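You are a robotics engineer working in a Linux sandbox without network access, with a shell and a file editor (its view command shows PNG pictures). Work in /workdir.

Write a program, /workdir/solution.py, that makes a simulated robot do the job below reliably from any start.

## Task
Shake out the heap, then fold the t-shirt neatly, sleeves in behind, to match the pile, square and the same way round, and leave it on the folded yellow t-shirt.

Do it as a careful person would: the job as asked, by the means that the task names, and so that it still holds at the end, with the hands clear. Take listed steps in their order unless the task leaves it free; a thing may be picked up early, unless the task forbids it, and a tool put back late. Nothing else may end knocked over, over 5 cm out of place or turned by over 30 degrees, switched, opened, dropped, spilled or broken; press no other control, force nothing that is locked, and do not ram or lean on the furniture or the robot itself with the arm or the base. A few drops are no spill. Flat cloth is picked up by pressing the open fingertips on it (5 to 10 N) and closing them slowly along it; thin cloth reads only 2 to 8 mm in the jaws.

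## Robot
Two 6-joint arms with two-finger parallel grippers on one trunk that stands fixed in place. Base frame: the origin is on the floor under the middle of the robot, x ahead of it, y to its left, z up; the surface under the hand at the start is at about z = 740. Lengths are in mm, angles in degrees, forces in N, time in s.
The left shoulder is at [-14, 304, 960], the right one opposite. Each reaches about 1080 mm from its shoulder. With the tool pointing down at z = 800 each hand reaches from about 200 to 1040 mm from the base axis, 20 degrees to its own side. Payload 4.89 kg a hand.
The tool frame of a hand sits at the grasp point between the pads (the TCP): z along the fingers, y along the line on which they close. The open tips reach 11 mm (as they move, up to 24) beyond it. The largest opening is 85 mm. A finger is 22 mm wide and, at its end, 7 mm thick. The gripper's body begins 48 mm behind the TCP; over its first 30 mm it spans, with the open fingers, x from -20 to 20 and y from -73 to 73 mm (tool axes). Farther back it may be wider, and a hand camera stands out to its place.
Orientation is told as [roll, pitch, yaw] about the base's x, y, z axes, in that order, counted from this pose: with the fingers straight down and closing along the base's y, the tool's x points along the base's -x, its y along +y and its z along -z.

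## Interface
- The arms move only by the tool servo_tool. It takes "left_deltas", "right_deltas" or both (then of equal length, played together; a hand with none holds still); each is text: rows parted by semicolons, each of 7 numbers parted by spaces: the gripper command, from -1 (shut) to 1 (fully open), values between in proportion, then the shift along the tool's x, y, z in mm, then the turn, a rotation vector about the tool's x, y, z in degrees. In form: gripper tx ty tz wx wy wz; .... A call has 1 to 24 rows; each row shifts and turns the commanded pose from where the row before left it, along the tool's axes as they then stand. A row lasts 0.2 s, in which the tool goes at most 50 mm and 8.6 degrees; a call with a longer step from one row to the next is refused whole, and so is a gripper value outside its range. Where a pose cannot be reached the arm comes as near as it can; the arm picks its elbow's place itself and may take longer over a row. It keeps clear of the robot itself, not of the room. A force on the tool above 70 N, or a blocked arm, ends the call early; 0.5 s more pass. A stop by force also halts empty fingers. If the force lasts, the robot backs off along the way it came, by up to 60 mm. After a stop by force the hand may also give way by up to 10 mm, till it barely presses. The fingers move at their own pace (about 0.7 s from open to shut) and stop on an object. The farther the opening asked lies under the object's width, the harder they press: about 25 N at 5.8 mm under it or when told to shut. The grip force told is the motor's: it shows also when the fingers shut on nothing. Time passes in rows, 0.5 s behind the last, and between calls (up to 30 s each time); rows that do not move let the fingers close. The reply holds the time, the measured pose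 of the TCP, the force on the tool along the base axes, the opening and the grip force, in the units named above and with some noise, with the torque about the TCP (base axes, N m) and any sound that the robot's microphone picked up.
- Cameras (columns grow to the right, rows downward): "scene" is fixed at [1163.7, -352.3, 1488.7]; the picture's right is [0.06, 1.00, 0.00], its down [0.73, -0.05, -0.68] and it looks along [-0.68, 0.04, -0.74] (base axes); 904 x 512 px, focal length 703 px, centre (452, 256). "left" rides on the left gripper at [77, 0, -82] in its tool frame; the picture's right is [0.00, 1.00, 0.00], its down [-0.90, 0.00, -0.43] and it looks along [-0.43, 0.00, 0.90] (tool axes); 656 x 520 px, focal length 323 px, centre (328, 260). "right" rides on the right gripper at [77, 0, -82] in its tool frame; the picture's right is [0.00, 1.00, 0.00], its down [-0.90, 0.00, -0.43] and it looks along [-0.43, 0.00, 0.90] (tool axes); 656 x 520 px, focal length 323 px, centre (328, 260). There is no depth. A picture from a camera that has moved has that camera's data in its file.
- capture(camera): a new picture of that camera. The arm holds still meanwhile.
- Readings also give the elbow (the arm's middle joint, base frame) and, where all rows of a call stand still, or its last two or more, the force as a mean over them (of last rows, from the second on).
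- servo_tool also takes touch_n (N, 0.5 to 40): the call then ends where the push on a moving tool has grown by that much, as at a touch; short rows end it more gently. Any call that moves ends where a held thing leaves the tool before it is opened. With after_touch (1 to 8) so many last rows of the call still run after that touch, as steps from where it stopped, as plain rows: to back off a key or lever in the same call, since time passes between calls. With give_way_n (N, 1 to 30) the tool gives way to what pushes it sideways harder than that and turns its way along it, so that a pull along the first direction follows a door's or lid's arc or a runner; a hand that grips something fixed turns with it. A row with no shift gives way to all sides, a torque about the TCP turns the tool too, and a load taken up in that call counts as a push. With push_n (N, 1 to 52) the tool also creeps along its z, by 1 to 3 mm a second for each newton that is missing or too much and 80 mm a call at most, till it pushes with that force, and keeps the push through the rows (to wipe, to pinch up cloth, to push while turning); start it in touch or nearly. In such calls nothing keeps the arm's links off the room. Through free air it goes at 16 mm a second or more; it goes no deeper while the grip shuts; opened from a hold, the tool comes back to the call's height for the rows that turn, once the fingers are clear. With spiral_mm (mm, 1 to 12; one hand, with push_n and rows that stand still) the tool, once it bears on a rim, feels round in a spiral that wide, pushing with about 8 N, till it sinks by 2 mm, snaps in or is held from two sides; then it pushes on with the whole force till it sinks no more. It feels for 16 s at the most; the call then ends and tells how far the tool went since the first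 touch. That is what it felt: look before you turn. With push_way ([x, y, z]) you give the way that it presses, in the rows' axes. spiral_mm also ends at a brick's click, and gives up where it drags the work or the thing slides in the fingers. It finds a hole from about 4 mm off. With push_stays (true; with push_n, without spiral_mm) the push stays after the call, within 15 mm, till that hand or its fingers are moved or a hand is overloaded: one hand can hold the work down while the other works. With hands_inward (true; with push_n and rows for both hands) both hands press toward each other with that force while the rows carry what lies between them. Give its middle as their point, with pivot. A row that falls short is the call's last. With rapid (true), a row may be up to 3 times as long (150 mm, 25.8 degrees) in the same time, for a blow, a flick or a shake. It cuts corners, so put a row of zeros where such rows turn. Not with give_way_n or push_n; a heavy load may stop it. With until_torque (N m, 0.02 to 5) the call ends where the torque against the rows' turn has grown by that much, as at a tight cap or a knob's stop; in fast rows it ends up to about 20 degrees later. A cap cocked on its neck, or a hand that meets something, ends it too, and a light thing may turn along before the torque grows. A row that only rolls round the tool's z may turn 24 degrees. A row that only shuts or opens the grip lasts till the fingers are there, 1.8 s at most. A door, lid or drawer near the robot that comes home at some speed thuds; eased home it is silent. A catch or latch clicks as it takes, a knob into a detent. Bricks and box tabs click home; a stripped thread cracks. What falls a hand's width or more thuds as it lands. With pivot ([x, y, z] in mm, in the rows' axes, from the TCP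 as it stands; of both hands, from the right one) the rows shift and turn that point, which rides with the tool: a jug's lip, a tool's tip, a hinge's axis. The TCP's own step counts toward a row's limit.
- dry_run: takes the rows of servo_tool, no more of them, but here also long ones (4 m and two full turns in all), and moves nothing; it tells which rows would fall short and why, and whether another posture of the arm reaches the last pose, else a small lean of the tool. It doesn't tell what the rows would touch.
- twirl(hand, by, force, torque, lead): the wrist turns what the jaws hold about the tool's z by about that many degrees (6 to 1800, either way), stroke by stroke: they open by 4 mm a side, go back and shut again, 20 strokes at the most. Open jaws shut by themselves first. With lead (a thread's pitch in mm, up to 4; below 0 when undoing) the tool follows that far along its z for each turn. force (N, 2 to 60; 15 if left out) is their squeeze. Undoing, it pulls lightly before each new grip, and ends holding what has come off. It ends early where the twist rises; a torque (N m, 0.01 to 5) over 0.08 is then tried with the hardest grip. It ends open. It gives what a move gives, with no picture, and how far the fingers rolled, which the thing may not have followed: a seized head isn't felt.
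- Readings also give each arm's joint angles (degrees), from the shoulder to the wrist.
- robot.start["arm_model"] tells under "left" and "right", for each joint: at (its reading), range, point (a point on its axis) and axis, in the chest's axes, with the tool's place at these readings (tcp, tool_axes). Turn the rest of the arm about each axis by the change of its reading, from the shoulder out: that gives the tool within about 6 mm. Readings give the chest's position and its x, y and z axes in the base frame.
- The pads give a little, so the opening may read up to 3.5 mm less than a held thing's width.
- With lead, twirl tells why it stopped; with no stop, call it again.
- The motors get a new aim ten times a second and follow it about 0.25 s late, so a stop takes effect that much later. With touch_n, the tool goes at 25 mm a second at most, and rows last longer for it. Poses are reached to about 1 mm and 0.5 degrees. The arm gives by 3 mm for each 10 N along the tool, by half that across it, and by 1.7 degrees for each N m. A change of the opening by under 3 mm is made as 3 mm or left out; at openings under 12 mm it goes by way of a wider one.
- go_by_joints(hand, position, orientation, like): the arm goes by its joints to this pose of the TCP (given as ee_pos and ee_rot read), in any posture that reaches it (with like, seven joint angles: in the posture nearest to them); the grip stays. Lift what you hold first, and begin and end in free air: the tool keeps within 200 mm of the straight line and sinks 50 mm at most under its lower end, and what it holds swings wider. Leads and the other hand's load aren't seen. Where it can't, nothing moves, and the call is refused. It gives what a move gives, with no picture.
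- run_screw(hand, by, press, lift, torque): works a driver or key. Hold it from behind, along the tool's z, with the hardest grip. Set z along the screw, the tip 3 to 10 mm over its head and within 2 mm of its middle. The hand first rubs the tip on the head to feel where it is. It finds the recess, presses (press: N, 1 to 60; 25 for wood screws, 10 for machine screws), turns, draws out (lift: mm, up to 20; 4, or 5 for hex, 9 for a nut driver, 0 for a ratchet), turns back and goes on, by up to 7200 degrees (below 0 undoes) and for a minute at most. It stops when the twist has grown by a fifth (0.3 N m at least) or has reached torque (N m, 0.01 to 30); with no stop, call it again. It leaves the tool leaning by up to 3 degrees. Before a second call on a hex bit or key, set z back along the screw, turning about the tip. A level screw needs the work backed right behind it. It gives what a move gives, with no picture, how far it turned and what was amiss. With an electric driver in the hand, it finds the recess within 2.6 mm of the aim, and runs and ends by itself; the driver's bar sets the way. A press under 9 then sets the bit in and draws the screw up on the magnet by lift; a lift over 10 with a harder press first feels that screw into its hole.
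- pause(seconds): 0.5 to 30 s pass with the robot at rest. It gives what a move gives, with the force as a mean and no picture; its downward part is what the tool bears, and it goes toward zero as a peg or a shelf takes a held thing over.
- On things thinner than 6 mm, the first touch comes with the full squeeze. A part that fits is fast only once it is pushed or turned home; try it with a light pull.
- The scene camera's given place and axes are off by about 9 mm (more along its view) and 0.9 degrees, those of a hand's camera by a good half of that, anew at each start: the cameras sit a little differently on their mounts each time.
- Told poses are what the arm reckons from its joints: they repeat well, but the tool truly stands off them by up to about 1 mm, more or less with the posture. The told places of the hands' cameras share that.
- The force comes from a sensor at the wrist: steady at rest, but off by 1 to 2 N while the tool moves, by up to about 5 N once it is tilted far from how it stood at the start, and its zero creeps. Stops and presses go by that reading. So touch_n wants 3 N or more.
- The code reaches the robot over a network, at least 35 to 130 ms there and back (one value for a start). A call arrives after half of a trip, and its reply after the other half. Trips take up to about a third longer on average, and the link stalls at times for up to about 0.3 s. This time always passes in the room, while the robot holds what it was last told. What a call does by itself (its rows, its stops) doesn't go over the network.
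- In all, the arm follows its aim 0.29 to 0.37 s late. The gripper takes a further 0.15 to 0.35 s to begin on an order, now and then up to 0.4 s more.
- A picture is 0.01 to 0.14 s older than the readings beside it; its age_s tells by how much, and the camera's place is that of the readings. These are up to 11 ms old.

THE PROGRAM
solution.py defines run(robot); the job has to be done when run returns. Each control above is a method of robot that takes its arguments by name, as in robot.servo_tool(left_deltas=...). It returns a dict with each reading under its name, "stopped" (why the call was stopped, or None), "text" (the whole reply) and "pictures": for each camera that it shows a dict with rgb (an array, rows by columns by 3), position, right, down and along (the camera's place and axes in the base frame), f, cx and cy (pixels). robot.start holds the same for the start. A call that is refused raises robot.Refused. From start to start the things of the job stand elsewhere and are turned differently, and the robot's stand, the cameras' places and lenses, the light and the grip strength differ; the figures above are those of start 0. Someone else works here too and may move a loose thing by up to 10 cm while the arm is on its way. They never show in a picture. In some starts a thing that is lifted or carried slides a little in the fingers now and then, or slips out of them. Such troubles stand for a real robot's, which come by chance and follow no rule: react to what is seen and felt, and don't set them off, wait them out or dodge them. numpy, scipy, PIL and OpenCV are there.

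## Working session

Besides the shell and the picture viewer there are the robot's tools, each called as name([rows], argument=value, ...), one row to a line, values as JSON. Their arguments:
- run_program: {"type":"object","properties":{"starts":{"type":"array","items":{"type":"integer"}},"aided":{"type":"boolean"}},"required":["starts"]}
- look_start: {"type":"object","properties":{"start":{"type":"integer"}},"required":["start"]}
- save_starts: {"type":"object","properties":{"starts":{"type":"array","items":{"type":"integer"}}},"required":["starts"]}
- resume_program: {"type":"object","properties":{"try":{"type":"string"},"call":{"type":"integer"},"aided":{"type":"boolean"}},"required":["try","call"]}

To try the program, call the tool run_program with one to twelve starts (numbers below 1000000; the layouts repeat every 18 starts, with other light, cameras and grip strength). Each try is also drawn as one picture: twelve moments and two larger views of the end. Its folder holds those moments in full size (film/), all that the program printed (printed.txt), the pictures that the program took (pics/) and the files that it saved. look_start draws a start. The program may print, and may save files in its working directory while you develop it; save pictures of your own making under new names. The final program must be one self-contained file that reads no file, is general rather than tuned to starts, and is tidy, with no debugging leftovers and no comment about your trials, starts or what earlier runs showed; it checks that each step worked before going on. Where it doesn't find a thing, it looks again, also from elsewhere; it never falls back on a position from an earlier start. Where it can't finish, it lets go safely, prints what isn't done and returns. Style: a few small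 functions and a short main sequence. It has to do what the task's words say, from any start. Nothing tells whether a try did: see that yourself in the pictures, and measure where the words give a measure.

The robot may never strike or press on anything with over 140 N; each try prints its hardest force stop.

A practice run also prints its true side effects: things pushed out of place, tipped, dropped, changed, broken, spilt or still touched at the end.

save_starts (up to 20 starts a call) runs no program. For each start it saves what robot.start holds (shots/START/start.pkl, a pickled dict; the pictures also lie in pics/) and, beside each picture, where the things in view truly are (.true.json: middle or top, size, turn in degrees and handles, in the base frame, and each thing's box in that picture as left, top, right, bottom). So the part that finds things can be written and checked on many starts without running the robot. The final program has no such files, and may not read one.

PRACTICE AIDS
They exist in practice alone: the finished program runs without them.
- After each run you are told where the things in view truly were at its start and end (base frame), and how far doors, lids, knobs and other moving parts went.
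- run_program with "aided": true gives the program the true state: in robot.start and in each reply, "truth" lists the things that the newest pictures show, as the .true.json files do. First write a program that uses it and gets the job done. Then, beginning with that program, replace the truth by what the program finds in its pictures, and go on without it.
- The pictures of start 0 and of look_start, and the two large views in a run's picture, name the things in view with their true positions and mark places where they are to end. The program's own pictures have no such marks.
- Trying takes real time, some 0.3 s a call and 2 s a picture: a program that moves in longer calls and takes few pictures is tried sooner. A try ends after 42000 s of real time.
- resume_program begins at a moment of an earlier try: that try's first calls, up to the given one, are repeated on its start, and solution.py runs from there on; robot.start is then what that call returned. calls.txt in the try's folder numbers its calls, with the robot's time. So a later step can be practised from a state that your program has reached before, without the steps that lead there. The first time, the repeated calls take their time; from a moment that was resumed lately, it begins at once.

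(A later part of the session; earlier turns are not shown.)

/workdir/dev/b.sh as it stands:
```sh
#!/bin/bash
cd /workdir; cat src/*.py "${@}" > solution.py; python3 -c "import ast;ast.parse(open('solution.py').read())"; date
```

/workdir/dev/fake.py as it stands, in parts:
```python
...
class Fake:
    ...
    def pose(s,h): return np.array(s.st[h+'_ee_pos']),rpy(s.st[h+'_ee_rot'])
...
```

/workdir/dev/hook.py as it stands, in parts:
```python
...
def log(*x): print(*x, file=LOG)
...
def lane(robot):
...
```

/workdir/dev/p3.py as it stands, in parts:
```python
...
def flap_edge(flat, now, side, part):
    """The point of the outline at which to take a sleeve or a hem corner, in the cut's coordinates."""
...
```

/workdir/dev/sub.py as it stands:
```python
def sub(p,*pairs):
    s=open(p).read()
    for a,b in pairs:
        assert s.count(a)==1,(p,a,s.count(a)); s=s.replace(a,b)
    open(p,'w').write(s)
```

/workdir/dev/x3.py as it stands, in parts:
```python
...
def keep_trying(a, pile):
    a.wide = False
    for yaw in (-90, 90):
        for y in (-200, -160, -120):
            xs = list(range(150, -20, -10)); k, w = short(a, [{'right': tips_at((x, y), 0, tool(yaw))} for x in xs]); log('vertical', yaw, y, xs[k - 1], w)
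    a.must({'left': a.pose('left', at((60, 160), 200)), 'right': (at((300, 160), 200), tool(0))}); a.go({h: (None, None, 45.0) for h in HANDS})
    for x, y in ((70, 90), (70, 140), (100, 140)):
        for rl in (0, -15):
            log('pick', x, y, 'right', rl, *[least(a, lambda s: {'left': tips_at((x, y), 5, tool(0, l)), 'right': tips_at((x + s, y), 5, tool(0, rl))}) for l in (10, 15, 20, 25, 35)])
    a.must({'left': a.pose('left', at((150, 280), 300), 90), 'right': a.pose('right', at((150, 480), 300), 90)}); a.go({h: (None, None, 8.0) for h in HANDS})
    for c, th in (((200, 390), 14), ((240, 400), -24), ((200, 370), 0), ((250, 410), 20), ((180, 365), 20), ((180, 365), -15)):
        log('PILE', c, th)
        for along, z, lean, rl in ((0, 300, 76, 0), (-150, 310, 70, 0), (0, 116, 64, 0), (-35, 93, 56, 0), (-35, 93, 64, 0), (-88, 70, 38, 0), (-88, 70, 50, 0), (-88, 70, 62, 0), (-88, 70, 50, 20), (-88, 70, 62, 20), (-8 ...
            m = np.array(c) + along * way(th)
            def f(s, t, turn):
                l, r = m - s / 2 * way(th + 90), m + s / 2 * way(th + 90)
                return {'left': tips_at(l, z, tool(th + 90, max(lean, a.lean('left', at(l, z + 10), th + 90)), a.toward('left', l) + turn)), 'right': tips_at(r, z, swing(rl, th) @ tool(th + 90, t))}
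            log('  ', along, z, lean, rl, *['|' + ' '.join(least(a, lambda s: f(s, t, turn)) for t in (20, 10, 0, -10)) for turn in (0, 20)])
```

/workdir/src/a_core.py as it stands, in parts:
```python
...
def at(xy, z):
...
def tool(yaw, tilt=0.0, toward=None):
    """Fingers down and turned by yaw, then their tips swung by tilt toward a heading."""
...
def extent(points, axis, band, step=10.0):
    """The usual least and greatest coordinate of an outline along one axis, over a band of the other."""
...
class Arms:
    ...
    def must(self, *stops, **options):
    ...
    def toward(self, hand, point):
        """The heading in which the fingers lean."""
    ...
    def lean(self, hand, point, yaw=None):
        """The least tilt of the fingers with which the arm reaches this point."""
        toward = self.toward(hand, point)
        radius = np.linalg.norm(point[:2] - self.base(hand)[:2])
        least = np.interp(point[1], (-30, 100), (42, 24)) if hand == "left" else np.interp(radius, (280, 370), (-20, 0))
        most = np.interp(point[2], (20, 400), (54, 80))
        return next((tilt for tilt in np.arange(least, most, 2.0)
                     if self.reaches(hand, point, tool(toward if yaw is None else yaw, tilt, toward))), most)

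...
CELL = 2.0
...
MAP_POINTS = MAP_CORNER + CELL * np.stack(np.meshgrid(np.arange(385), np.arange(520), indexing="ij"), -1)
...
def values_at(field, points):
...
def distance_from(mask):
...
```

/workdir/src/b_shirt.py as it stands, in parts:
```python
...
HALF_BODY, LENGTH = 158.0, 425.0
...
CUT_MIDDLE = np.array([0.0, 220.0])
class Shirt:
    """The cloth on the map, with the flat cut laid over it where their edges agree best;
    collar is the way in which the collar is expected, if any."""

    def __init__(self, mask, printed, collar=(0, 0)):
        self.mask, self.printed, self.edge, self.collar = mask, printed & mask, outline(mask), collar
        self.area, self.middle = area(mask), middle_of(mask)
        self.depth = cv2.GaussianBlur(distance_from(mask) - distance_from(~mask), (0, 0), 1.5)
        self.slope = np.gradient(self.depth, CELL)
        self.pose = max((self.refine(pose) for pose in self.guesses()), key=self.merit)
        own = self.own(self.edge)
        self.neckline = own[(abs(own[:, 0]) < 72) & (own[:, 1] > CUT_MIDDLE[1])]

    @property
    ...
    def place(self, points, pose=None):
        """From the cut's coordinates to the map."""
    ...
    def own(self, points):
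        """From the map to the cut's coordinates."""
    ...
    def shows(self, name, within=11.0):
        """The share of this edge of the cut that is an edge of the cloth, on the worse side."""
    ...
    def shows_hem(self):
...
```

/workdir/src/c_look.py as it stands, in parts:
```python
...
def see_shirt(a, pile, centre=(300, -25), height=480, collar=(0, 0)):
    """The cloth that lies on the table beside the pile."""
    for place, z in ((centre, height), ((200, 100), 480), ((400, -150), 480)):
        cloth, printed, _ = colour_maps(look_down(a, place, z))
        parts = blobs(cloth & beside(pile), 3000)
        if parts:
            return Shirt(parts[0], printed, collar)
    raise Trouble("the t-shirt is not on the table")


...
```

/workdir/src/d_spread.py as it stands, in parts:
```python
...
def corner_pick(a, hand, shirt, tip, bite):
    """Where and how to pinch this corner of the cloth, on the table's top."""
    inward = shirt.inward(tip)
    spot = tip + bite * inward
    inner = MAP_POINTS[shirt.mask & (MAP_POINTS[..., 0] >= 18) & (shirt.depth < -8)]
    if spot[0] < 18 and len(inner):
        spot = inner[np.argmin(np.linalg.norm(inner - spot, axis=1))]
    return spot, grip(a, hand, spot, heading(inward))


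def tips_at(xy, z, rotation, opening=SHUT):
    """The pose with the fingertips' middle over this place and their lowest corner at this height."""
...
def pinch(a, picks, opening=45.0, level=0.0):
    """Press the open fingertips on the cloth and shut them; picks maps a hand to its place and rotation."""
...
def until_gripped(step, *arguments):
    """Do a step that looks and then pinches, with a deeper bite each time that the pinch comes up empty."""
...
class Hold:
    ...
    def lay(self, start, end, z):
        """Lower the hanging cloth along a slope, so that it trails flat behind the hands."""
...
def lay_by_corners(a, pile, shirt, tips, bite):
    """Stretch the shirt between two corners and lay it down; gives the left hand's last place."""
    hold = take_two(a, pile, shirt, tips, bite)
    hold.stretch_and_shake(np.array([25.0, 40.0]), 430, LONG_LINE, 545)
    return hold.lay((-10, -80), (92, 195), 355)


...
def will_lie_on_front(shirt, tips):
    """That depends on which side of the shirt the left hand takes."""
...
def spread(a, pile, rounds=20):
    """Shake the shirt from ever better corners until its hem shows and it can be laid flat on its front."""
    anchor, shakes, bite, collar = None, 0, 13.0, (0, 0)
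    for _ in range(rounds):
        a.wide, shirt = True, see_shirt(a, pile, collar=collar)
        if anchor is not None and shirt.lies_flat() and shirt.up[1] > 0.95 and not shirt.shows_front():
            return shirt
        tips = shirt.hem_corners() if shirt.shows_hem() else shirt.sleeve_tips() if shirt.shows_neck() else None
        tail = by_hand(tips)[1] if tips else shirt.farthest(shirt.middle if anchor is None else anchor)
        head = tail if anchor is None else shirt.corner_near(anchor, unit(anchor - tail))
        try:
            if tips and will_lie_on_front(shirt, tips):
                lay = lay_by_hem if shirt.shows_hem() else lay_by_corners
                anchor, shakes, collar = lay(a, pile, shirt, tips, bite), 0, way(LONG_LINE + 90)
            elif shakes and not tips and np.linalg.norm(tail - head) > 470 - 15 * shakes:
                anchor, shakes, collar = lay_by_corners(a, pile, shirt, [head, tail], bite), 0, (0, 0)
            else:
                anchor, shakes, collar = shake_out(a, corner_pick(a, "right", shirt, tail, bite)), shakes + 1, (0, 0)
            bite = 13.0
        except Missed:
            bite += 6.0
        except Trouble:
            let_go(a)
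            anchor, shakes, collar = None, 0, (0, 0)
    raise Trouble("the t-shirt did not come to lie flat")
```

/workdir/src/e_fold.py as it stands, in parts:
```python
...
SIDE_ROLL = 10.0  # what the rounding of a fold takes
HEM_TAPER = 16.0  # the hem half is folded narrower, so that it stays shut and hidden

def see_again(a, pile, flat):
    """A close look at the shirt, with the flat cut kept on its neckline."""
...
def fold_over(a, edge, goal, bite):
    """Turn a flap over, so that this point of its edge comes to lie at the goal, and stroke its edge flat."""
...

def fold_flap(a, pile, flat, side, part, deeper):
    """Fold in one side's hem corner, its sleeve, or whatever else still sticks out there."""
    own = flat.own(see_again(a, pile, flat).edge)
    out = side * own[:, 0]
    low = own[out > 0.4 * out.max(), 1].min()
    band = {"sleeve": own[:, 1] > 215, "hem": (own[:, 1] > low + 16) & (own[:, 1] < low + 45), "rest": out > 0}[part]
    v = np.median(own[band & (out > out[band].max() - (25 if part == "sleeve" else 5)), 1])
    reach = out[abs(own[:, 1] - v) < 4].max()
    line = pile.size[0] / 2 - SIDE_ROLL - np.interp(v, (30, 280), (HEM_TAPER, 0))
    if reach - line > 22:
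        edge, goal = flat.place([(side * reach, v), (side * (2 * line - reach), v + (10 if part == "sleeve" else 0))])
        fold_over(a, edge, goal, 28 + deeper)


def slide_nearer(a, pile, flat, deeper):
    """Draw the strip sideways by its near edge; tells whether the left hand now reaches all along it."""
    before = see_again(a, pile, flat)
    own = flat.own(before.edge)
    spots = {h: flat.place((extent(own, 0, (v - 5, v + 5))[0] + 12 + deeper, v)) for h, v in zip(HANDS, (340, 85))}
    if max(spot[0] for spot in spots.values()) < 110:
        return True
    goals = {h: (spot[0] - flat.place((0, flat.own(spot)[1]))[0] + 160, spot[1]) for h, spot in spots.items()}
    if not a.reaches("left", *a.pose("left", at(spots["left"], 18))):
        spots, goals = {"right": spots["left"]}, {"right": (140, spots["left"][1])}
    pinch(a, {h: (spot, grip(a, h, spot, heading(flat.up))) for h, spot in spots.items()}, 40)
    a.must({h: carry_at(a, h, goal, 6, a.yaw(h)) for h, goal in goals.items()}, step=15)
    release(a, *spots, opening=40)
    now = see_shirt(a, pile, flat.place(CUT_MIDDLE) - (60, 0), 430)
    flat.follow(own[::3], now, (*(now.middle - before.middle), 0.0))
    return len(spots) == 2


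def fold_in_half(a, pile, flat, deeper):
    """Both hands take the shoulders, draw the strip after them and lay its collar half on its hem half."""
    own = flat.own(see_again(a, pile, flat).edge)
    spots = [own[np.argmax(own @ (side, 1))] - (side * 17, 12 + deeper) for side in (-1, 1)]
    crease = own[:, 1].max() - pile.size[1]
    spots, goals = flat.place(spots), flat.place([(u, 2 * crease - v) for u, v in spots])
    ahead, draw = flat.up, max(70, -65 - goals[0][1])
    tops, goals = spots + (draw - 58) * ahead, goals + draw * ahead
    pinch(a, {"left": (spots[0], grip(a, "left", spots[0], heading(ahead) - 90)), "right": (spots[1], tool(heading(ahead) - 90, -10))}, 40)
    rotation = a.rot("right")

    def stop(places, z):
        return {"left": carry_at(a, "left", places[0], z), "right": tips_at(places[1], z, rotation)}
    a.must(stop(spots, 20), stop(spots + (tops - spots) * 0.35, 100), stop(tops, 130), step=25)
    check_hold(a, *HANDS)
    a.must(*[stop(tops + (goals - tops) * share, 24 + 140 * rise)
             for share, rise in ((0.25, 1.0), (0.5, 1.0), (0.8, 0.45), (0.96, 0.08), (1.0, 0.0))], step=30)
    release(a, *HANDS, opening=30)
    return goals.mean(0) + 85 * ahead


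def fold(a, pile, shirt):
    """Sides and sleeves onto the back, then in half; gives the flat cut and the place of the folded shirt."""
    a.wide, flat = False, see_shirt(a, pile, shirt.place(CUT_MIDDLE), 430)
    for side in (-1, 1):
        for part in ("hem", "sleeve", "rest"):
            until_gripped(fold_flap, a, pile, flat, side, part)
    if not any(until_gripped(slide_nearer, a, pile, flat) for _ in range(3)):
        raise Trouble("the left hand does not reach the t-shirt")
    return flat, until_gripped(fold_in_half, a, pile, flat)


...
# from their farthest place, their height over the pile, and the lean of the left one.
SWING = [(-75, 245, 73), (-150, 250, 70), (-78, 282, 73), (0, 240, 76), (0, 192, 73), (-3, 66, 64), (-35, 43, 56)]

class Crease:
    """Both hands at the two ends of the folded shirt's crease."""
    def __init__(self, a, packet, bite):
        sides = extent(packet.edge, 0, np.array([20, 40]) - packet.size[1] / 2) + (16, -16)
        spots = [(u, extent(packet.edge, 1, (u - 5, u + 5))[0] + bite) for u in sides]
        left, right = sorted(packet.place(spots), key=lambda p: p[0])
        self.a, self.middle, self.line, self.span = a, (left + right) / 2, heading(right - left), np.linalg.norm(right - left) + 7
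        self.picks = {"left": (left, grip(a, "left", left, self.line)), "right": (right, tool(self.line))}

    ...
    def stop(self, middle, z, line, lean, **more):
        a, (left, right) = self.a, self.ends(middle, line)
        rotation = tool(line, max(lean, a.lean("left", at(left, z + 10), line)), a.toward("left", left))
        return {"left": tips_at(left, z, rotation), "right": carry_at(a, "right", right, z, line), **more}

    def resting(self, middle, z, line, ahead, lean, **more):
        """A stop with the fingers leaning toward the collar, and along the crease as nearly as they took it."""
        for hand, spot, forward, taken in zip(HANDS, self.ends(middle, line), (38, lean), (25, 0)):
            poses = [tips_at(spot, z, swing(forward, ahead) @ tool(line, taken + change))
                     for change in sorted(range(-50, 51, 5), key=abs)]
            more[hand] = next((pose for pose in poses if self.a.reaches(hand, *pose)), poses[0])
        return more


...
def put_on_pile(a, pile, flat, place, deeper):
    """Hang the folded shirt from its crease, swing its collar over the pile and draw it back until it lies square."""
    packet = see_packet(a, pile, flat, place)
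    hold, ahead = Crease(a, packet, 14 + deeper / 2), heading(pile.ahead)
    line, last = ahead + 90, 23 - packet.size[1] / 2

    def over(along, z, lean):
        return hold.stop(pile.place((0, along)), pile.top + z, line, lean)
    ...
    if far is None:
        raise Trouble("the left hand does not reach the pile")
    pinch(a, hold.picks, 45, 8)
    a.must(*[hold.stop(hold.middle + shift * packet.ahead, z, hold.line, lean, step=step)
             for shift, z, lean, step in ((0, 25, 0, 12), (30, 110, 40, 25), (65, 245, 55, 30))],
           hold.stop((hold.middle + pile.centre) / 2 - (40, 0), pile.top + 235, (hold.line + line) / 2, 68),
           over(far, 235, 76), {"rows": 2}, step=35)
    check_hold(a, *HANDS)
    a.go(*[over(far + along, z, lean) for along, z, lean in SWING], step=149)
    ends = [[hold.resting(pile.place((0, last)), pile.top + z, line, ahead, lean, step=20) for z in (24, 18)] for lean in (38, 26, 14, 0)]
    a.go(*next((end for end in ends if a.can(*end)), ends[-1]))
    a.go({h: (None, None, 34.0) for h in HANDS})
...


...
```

```bash
cd /workdir; grep -A200 "^vertical -90 -200" runs/020_start0/log.txt
```

```text
vertical -90 -200 30 <the arm would meet the robot's body>
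vertical -90 -160 20 <the arm would meet the robot's body>
vertical -90 -120 0 <the arm would meet the robot's body>
vertical 90 -200 30 <the arm would meet the robot's body>
vertical 90 -160 20 <the arm would meet the robot's body>
vertical 90 -120 0 <the arm would meet the robot's body>
pick 70 90 right 0 140A 110A  80A   60   60
pick 70 90 right -15   60   60   60   60   60
pick 70 140 right 0 110A  90A   60   60   60
pick 70 140 right -15   60   60   60   60   60
pick 100 140 right 0 120A  90A   60   60   60
pick 100 140 right -15   60   60   60   60   60
   #23 servo_tool ['hooked', 'must', 'keep_trying'] rows 13 took 4.5  left hand out of reach, approached as far as the arm can: row 11 (row 11: the arm would meet the other arm; short by 12.0 mm and 7.0 degrees) / right hand out of reach, approached as far as the arm can: row 11 (row 11: the arm would meet the other arm; short by 20.0 mm and 5.0 degrees)
TROUBLE Trouble a pose was out of reach ['must', 'keep_trying', 'run', 'run']
trouble        #23 t=38.3 wall=42 | l [128. 252. 277.] F[-0.4  0.5 -0.4] w45.1 | r [180. 413. 278.] F[ 0.   0.  -0.2] w45.1
```

```bash
cd /workdir && python3 - <<'EOF'
exec(open('dev/sub.py').read())
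sub('dev/x3.py',("    a.must({'left': a.pose('left', at((150, 280), 300), 90), 'right': a.pose('right', at((150, 480), 300), 90)})","    a.must({'left': (at((60, 200), 200), tool(0, 70))}, {'left': (at((150, 280), 270), tool(90, 72, 0)), 'right': a.pose('right', at((200, 480), 300), 90)})"),
("    for yaw in (-90, 90):\n        for y in (-200, -160, -120):","    for yaw, z in ((-90, 70), (-90, 150), (0, 70), (-120, 70), (-90, 300), (-90, 450)):\n        for y in (-200, -120):"),("tips_at((x, y), 0, tool(yaw))","tips_at((x, y), z, tool(yaw))"),("log('vertical', yaw,","log('vertical', yaw, z,"))
EOF
dev/b.sh dev/hook.py dev/x3.py
```

```text
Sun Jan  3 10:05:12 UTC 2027
```

run_program(starts=[0], aided=true)

```text
start 0: the program ran to its end; ended at 68 s after 594 calls; force stops 0; side effects: none; picture: runs/021_start0/film.png
truly, at the start (base frame, mm): yellow pile top [809.0, -281.0, 791.0], turned -128.0 degrees; yellow printed t-shirt middle [572.0, -533.0, 770.0], its own corners (two of the hem, then the upper outer ends) [[627.0, -577.0, 742.0], [584.0, -543.0, 741.0], [618.0, -435.0, 741.0], [561.0, -629.0, 741.0]], the middle of its top edge [529.0, -453.0, 744.0], 20% lying open; folded yellow t-shirt middle [802.0, -282.0, 780.0], turned -127.0 degrees
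truly, at the end (base frame, mm): yellow pile top [809.0, -281.0, 791.0], turned -128.0 degrees; yellow printed t-shirt middle [572.0, -533.0, 770.0], its own corners (two of the hem, then the upper outer ends) [[627.0, -577.0, 742.0], [584.0, -543.0, 741.0], [618.0, -435.0, 741.0], [561.0, -629.0, 741.0]], the middle of its top edge [529.0, -453.0, 744.0], 20% lying open; folded yellow t-shirt middle [802.0, -282.0, 780.0], turned -127.0 degrees; folded yellow t-shirt middle [817.0, -283.0, 759.0], turned -130.0 degrees; stock board middle [809.0, -281.0, 744.0], turned -128.0 degrees
```

```bash
cd /workdir; grep -A200 "^vertical -90 70 -200" runs/021_start0/log.txt
```

```text
vertical -90 70 -200 -10 
vertical -90 70 -120 -10 
vertical -90 150 -200 -10 
vertical -90 150 -120 -10 
vertical 0 70 -200 -10 
vertical 0 70 -120 -10 
vertical -120 70 -200 -10 
vertical -120 70 -120 -10 
vertical -90 300 -200 -10 
vertical -90 300 -120 -10 
vertical -90 450 -200 -10 
vertical -90 450 -120 -10 
pick 70 90 right 0 140A 110A  80A   60   60
pick 70 90 right -15   60   60   60   60   60
pick 70 140 right 0 110A  80A   60   60   60
pick 70 140 right -15   60   60   60   60   60
pick 100 140 right 0 120A  90A   60   60   60
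pick 100 140 right -15   60   60   60   60   60
PILE (200, 390) 14
   0 300 76 0 |  60   60 no<joint 3 at its end (1 is at the shoulder)> no<joint 3 at its end (1 is at the shoulder)> |  60   60 no<the arm is stretched> no<joint 3 at its end (1 is at the shoulder)>
   -150 310 70 0 |  60   60   60   60 |  60   60   60   60
   0 116 64 0 |  60   60   60   60 |  60   60   60   60
   -35 93 56 0 |  60   60   60   60 |  60   60   60   60
   -35 93 64 0 |  60   60   60   60 |  60   60   60   60
   -88 70 38 0 | noA  noA   60   60 | noA 150A  70A   60
   -88 70 50 0 |  60   60   60   60 |  60   60   60   60
   -88 70 62 0 |  60   60   60   60 |  60   60   60   60
   -88 70 50 20 | noA  noA  noA 170A | noA   60 140A   60
   -88 70 62 20 | noA   60   60   60 | noA   60   60   60
   -88 70 62 38 | noA  noA  noA  noA | noA  noA  noA 130A
PILE (240, 400) -24
   0 300 76 0 |  60 no<joint 3 at its end (1 is at the shoulder)> no<joint 3 at its end (1 is at the shoulder)> no<joint 3 at its end (1 is at the shoulder)> |  60  noA no<the arm is stretched> no<joint 3 at its end (1 is at the shoulder)>
   -150 310 70 0 |  60 no<joint 3 at its end (1 is at the shoulder)> no<joint 3 at its end (1 is at the shoulder)> no<joint 3 at its end (1 is at the shoulder)> |  60 no<joint 3 at its end (1 is at the shoulder)> no<joint 3 at its end (1 is at the shoulder)> no<joint 3 at its end (1 is at the shoulder)>
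   0 116 64 0 |  60   60 no<joint 3 at its end (1 is at the shoulder)> no<joint 3 at its end (1 is at the shoulder)> |  60   60  noA  noA
   -35 93 56 0 |  60   60 no<joint 3 at its end (1 is at the shoulder)> no<joint 3 at its end (1 is at the shoulder)> |  60   60  noA  noA
   -35 93 64 0 |  60   60 no<joint 3 at its end (1 is at the shoulder)> no<joint 3 at its end (1 is at the shoulder)> |  60   60  noA  noA
   -88 70 38 0 |  60   60   60 no<joint 3 at its end (1 is at the shoulder)> |160A  70A   60 no<joint 3 at its end (1 is at the shoulder)>
   -88 70 50 0 |  60   60   60 no<joint 3 at its end (1 is at the shoulder)> |  60   60   60 no<joint 3 at its end (1 is at the shoulder)>
   -88 70 62 0 |  60   60   60 no<joint 3 at its end (1 is at the shoulder)> |  60   60   60  noA
   -88 70 50 20 |  60 100A   60 no<joint 3 at its end (1 is at the shoulder)> |160A   60   60  noA
   -88 70 62 20 |  60   60   60 no<joint 3 at its end (1 is at the shoulder)> |  60   60   60 no<the arm is stretched>
   -88 70 62 38 | noA   60   60 no<joint 3 at its end (1 is at the shoulder)> | noA   60   60 no<the arm is stretched>
PILE (200, 370) 0
   0 300 76 0 |  60   60   60 no<joint 3 at its end (1 is at the shoulder)> |  60   60 no<the arm is stretched> no<joint 3 at its end (1 is at the shoulder)>
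   -150 310 70 0 |  60   60   60   60 |  60   60   60  noA
   0 116 64 0 |  60   60   60   60 |  60   60   60   60
   -35 93 56 0 |  60   60   60   60 |  60   60   60   60
   -35 93 64 0 |  60   60   60   60 |  60   60   60   60
   -88 70 38 0 | noA   60   60   60 |  60   60   60   60
   -88 70 50 0 |  60   60   60   60 |  60   60   60   60
   -88 70 62 0 |  60   60   60   60 |  60   60   60   60
   -88 70 50 20 | noA  noA 160A   60 | noA   60 100A   60
   -88 70 62 20 |  60   60   60   60 |  60   60   60   60
   -88 70 62 38 | noA  noA   60 130A | noA   60 110A   60
PILE (250, 410) 20
   0 300 76 0 |no<joint 3 at its end (1 is at the shoulder)> no<joint 3 at its end (1 is at the shoulder)> no<joint 3 at its end (1 is at the shoulder)> no<joint 3 at its end (1 is at the shoulder)> |no<joint 3 at its end (1 is at the shoulder)> no<joint 3 at its end (1 is at the shoulder)> no<joint 3 at its end (1 is at the shoulder)> no<joint 3 at its end (1 is at the shoulder)>
   -150 310 70 0 |  60   60   60   60 |  60   60   60   60
   0 116 64 0 |no<joint 3 at its end (1 is at the shoulder)> no<joint 3 at its end (1 is at the shoulder)> no<joint 3 at its end (1 is at the shoulder)> no<joint 3 at its end (1 is at the shoulder)> |no<joint 3 at its end (1 is at the shoulder)> no<joint 3 at its end (1 is at the shoulder)> no<joint 3 at its end (1 is at the shoulder)> no<joint 3 at its end (1 is at the shoulder)>
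   -35 93 56 0 |  60   60   60   60 |no<joint 3 at its end (1 is at the shoulder)> no<joint 3 at its end (1 is at the shoulder)> no<joint 3 at its end (1 is at the shoulder)> no<joint 3 at its end (1 is at the shoulder)>
   -35 93 64 0 |  60   60   60   60 |no<joint 3 at its end (1 is at the shoulder)> no<joint 3 at its end (1 is at the shoulder)> no<joint 3 at its end (1 is at the shoulder)> no<joint 3 at its end (1 is at the shoulder)>
   -88 70 38 0 | noA  noA   60   60 | noA   60 100A   60
   -88 70 50 0 |  60   60   60   60 |  60   60   60   60
   -88 70 62 0 |  60   60   60   60 |  60   60   60   60
   -88 70 50 20 | noA  noA  noA  noA | noA  noA   60   60
   -88 70 62 20 | noA  noA   60   60 | noA   60   60   60
   -88 70 62 38 | noA  noA  noA  noA | noA  noA  noA  noA
PILE (180, 365) 20
   0 300 76 0 |  60   60   60   60 |  60   60   60 no<the arm is stretched>
   -150 310 70 0 |  60   60   60   60 |  60   60   60   60
   0 116 64 0 |  60   60   60   60 |  60   60   60   60
   -35 93 56 0 |  60   60   60   60 |  60   60   60   60
   -35 93 64 0 |  60   60   60   60 |  60   60   60   60
   -88 70 38 0 | noA  noA  noA 140A | noA   60 110A   60
   -88 70 50 0 |  60   60   60   60 |  60   60   60   60
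   -88 70 62 0 |  60   60   60   60 |  60   60   60   60
   -88 70 50 20 | noA  noA  noA  noA | noA  noA 170A   60
   -88 70 62 20 | noA  noA   60   60 | noA   60   60   60
   -88 70 62 38 | noA  noA  noA  noA | noA  noA  noA  noA
PILE (180, 365) -15
   0 300 76 0 |  60   60   60 no<joint 3 at its end (1 is at the shoulder)> |  60   60  noA  noA
   -150 310 70 0 |  60   60   60 no<joint 3 at its end (1 is at the shoulder)> |  60   60   60  noA
   0 116 64 0 |  60   60   60   60 |  60   60   60  noA
   -35 93 56 0 |  60   60   60   60 |  60   60   60   60
   -35 93 64 0 |  60   60   60   60 |  60   60   60   60
   -88 70 38 0 |  60   60   60   60 |  60   60   60   60
   -88 70 50 0 |  60   60   60   60 |  60   60   60   60
   -88 70 62 0 |  60   60   60   60 |  60   60   60   60
   -88 70 50 20 | noA   60   60   60 | noA   60   60   60
   -88 70 62 20 |  60   60   60   60 |  60   60   60   60
   -88 70 62 38 | noA  noA 100A   60 | noA   60   60   60
```

```bash
cd /workdir && cat > dev/wid.sh <<'EOF'
#!/bin/bash
for d in runs/$1_start*; do echo -n "${d#*_start} $(grep -m1 ^VARIANT $d/log.txt) "; grep -A3 -m1 "look slide_nearer" $d/log.txt | grep ^pose | sed 's/\.0\([],]\)/\1/g'; echo; done | grep .
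EOF
chmod +x dev/wid.sh; dev/wid.sh 019; python3 dev/seq.py dev/v.png 4 0.85 250 $(for d in runs/019_start*; do ls $d/k*fold-in-half.pkl 2>/dev/null | tail -1; done)
```

```text
18  pose [236.  -37.2 353.8] widths [[-71, 50], [-87, 60], [-93, 78], [-105, 81], [-91, 78]]
20  pose [217.4   3.7  -1.3] widths [[-84, 64], [-97, 76], [-103, 87], [-102, 82], [-90, 77]]
21  pose [226.3 -22.4 349. ] widths [[-63, 55], [-69, 70], [-92, 77], [-95, 80], [-92, 84]]
22  pose [241.1 -42.  348.8] widths [[-98, 36], [-103, 51], [-106, 72], [-103, 86], [-104, 83]]
24  pose [206.6  -7.4  -0.8] widths [[-71, 68], [-84, 78], [-92, 86], [-95, 90], [-84, 85]]
26  
27  pose [239.6 -17.2 352.9] widths [[-95, 56], [-105, 65], [-112, 90], [-109, 84], [-96, 84]]
28  pose [218.9 -17.2  -0.7] widths [[-81, 68], [-94, 75], [-102, 85], [-104, 88], [-96, 81]]
31  pose [257.4 -16.9 354. ] widths [[-93, 47], [-108, 63], [-117, 77], [-114, 82], [-103, 81]]
32  pose [195.9 -12.6   0.6] widths [[-87, 53], [-97, 69], [-102, 80], [-103, 85], [-95, 90]]
34  pose [215.5 -13.9 355.7] widths [[-75, 67], [-95, 69], [-102, 88], [-104, 87], [-97, 80]]
35  pose [229.2   4.1 353.8] widths [[-89, 63], [-98, 71], [-107, 84], [-108, 87], [-97, 78]]
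```

View /workdir/dev/v.png

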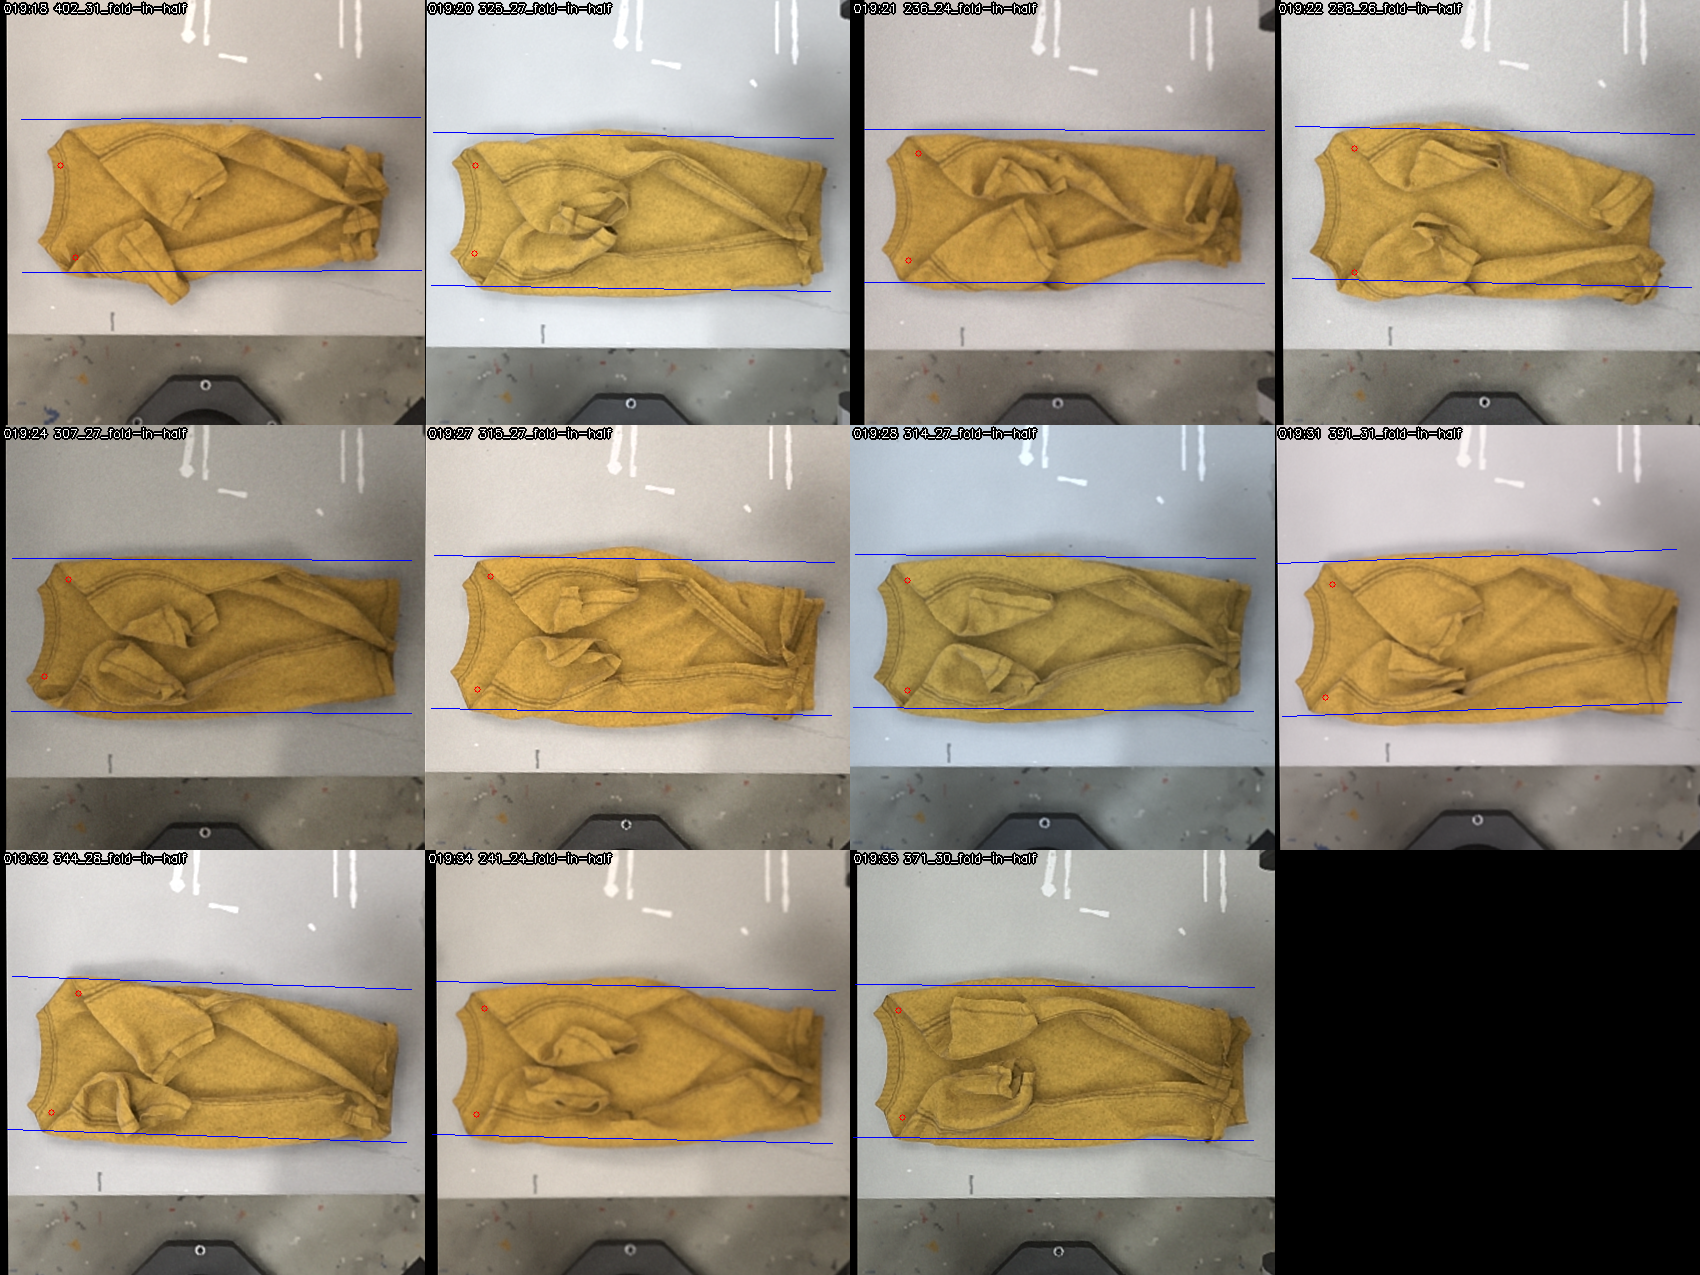

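```bash
cd /workdir && cp -r src /tmp/src019 && python3 - <<'EOF'
exec(open('dev/sub.py').read())
sub('src/a_core.py',("np.interp(radius, (280, 370), (-20, 0))","np.interp(radius, (200, 290), (-20, 0))"))
sub('src/b_shirt.py',
('''    collar is the way in which the collar is expected, if any."""

    def __init__(self, mask, printed, collar=(0, 0)):''','''    room tells where the fingers may go, and collar the way in which the collar is expected, if any."""

    def __init__(self, mask, printed, room, collar):'''),
('''        self.slope = np.gradient(self.depth, CELL)
''','''        self.slope = np.gradient(self.depth, CELL)
        self.grippable = MAP_POINTS[mask & room] if (mask & room).any() else MAP_POINTS[mask]
'''),
('''        own = self.own(self.edge)
        self.neckline = own[(abs(own[:, 0]) < 72) & (own[:, 1] > CUT_MIDDLE[1])]''','''        self.shape = self.own(self.edge)
        self.neckline = self.shape[(abs(self.shape[:, 0]) < 72) & (self.shape[:, 1] > CUT_MIDDLE[1])]'''),
('''        own = self.own(self.edge)
        return (self.area > 118000 and self.shows("top", 14) >= 0.5 and np.ptp(extent(own, 1, (-25, 25))) > LENGTH - 42
                and np.ptp(extent(own, 0, (130, 220))) > 2 * HALF_BODY - 25)''','''        length, width = np.ptp(extent(self.shape, 1, (-25, 25))), np.ptp(extent(self.shape, 0, (130, 220)))
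        return self.area > 118000 and self.shows("top", 14) >= 0.5 and length > LENGTH - 42 and width > 2 * HALF_BODY - 25'''),
("            return Shirt(parts[0], printed, collar)","            return Shirt(parts[0], printed, (MAP_POINTS[..., 0] >= 18) & (distance_from(pile.mask) > 60), collar)"))
sub('src/d_spread.py',
('''    """Where and how to pinch this corner of the cloth, on the table's top."""
    inward = shirt.inward(tip)
    spot = tip + bite * inward
    inner = MAP_POINTS[shirt.mask & (MAP_POINTS[..., 0] >= 18) & (shirt.depth < -8)]
    if spot[0] < 18 and len(inner):
        spot = inner[np.argmin(np.linalg.norm(inner - spot, axis=1))]
    return''','''    """Where and how to pinch this corner of the cloth."""
    inward, spots = shirt.inward(tip), shirt.grippable
    spot = spots[np.argmin(np.linalg.norm(spots - tip - bite * inward, axis=1) + 2 * np.maximum(values_at(shirt.depth, spots), -6))]
    return'''),
("    return hold.lay((-10, -80), (92, 195), 355)","    return hold.lay((-10, -80), (92, np.clip(MAP_POINTS[pile.mask][:, 1].min() - 75, 160, 195)), 355)"),
('''            if tips and will_lie_on_front(shirt, tips):''','''            if tips and (will_lie_on_front(shirt, tips) or not shirt.shows_hem()):'''))
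s=open('src/e_fold.py').read()
i,j=s.index('def fold_flap'),s.index('def slide_nearer')
s=s[:i]+'''def flap_edge(shape, side, part):
    """How far out, and how far up, a part of one side is taken."""
    out, v = side * shape[:, 0], shape[:, 1]
    low = v[out > 0.4 * out.max()].min()
    band, spare = {"sleeve": (v > 200, 25), "hem": (abs(v - low - HEM_AT) < 15, 5), "middle": (abs(v - 195) < 10, 5),
                   "corner": (v < low + 90, 4), "underarm": ((v > 170) & (out > out.max() - 45), 10)}[part]
    score = out - {"corner": 0.4, "underarm": 0.6}.get(part, 0) * v
    level = np.median(v[band & (score > score[band].max() - spare)])
    return out[abs(v - level) < 4].max(), level


def fold_flap(a, pile, flat, side, part, further, upward, deeper):
    """Turn a part of one side over, to where it belongs by the shirt's shape when flat."""
    out, v = flap_edge(flat.own(see_again(a, pile, flat).edge), side, part)
    flat_out, flat_v = flap_edge(flat.shape, side, part)
    line = pile.size[0] / 2 - SIDE_ROLL - np.interp(flat_v, (30, 280), (HEM_TAPER, 0))
    if out - line > 15:
        edge, goal = flat.place([(side * out, v), (side * (2 * line - flat_out - further), flat_v + upward)])
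        fold_over(a, edge, goal, 28 + deeper)


HEM_AT, PARTS = 30, [("hem", 0, 20), ("sleeve", 12, 15)]
INSET, BITE, JAWS = 42, 14, 45


'''+s[j:]
open('src/e_fold.py','w').write(s)
sub('src/e_fold.py',("HEM_TAPER = 16.0","HEM_TAPER = 8.0"),
('''        for part in ("hem", "sleeve", "rest"):
            until_gripped(fold_flap, a, pile, flat, side, part)''','''        for part in PARTS:
            until_gripped(fold_flap, a, pile, flat, side, *part)'''),
("    crease = own[:, 1].max() - pile.size[1]\n","    crease = own[:, 1].max() - pile.size[1] - BITE\n"),
("SWING = [(-75, 245, 73), (-150, 250, 70), (-78, 282, 73), (0, 240, 76), (0, 192, 73), (-3, 66, 64), (-35, 43, 56)]","SWING = [(-75, 258, 73), (-150, 263, 70), (-78, 295, 73), (0, 253, 76), (0, 203, 73), (-3, 70, 64), (-35, 45, 60)]"),
("packet.size[1] / 2) + (16, -16)","packet.size[1] / 2) + (INSET + 4, -INSET)"),
("np.linalg.norm(right - left) + 7","np.linalg.norm(right - left) + 5"),
("line)), a.toward(\"left\", left))","line)), a.toward(\"left\", left) + 10)"),
("(38, lean), (25, 0))","(56, lean), (20, 0))"),
("Crease(a, packet, 14 + deeper / 2)","Crease(a, packet, BITE + deeper / 2)"),
("23 - packet.size[1] / 2","25 - pile.size[1] / 2"),
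("pinch(a, hold.picks, 45, 8)","pinch(a, hold.picks, JAWS, 8)"),
("(65, 245, 55, 30)","(65, 258, 50, 30)"),("pile.top + 235,","pile.top + 248,"),("over(far, 235, 76)","over(far, 248, 76)"),
("for lean in (38, 26, 14, 0)]","for lean in (30, 20, 10, 0)]"))
EOF
cat > dev/v1.py <<'EOF'
def setup(robot):
    global ATTEMPTS, HEM_AT, PARTS, INSET, BITE, JAWS, SIZE_SLACK
    ATTEMPTS, SIZE_SLACK, n = 1, 60, lane(robot)
    HEM_AT, PARTS = [(30, [("hem", 0, 20), ("sleeve", 12, 15)]), (30, [("sleeve", 5, 10), ("corner", 0, 5)]),
                     (30, [("middle", 0, 0), ("sleeve", 5, 5), ("corner", 0, 5)]), (80, [("hem", 0, 10), ("underarm", 5, 5)])][n % 4]
    INSET, BITE, JAWS = [(40, 14, 45), (40, 20, 64), (52, 14, 52)][n % 3]
    log('VARIANT', 'ABCD'[n % 4], n % 3)
EOF
dev/b.sh dev/hook.py dev/v1.py; python3 dev/fake.py 0 4 8 12 1 3 2>&1 | tail -40
```

```text
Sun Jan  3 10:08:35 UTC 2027
== 0
  !! CLEAR 18 L[-11. -79. 356.] R[ 464. -330.  356.]
  !! CLEAR 19 L[195. 298. 295.] R[212. 435. 312.]
  !! CLEAR 24 L[141. 308. 305.] R[142. 452. 322.]
  !! CLEAR 22 L[173. 309. 107.] R[170. 458. 115.]
== 4
  !! CLEAR 18 L[-11. -79. 356.] R[ 464. -330.  356.]
  !! CLEAR 23 L[134. 369. 102.] R[202. 508. 106.]
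  !! CLEAR 15 L[121. 375.  93.] R[187. 515.  95.]
  !! CLEAR 16 L[104. 383.  96.] R[170. 523.  98.]
  !! CLEAR 18 L[ 71. 397. 163.] R[137. 538. 165.]
== 8
  !! CLEAR 18 L[-11. -79. 356.] R[ 464. -330.  356.]
  !! CLEAR 23 L[167. 268. 297.] R[177. 399. 311.]
  !! CLEAR 23 L[140. 284. 308.] R[112. 423. 321.]
  !! CLEAR 4 L[167. 290. 109.] R[134. 431. 115.]
  !! CLEAR 1 L[103. 250.  90.] R[ 55. 403.  93.]
  !! CLEAR -0 L[ 85. 244.  93.] R[ 38. 396.  96.]
  !! CLEAR -2 L[ 51. 231. 160.] R[  4. 384. 163.]
== 12
  !! CLEAR 18 L[-11. -79. 356.] R[ 464. -330.  356.]
  !! CLEAR 21 L[182. 278. 297.] R[192. 409. 311.]
  !! CLEAR 23 L[144. 292. 307.] R[117. 431. 321.]
  !! CLEAR -1 L[183. 303. 107.] R[150. 443. 114.]
  !! CLEAR 8 L[178. 295.  88.] R[136. 438.  93.]
  !! CLEAR 9 L[160. 288.  91.] R[118. 432.  96.]
  !! CLEAR 10 L[126. 276. 158.] R[ 84. 419. 163.]
== 1
  !! CLEAR 18 L[-11. -79. 356.] R[ 464. -330.  356.]
  !! CLEAR 19 L[196. 298. 295.] R[212. 435. 312.]
  !! CLEAR 24 L[141. 308. 305.] R[142. 452. 322.]
  !! CLEAR 22 L[173. 309. 107.] R[170. 458. 115.]
== 3
  !! CLEAR 18 L[-11. -79. 356.] R[ 464. -330.  356.]
The t-shirt is not neatly folded on the pile: the left hand does not reach the t-shirtTraceback (most recent call last):
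  File "<stdin>", line 3, in <module>
  File "<string>", line 4, in sub
AssertionError: ('src/b_shirt.py', '            return Shirt(parts[0], printed, collar)', 0)
```

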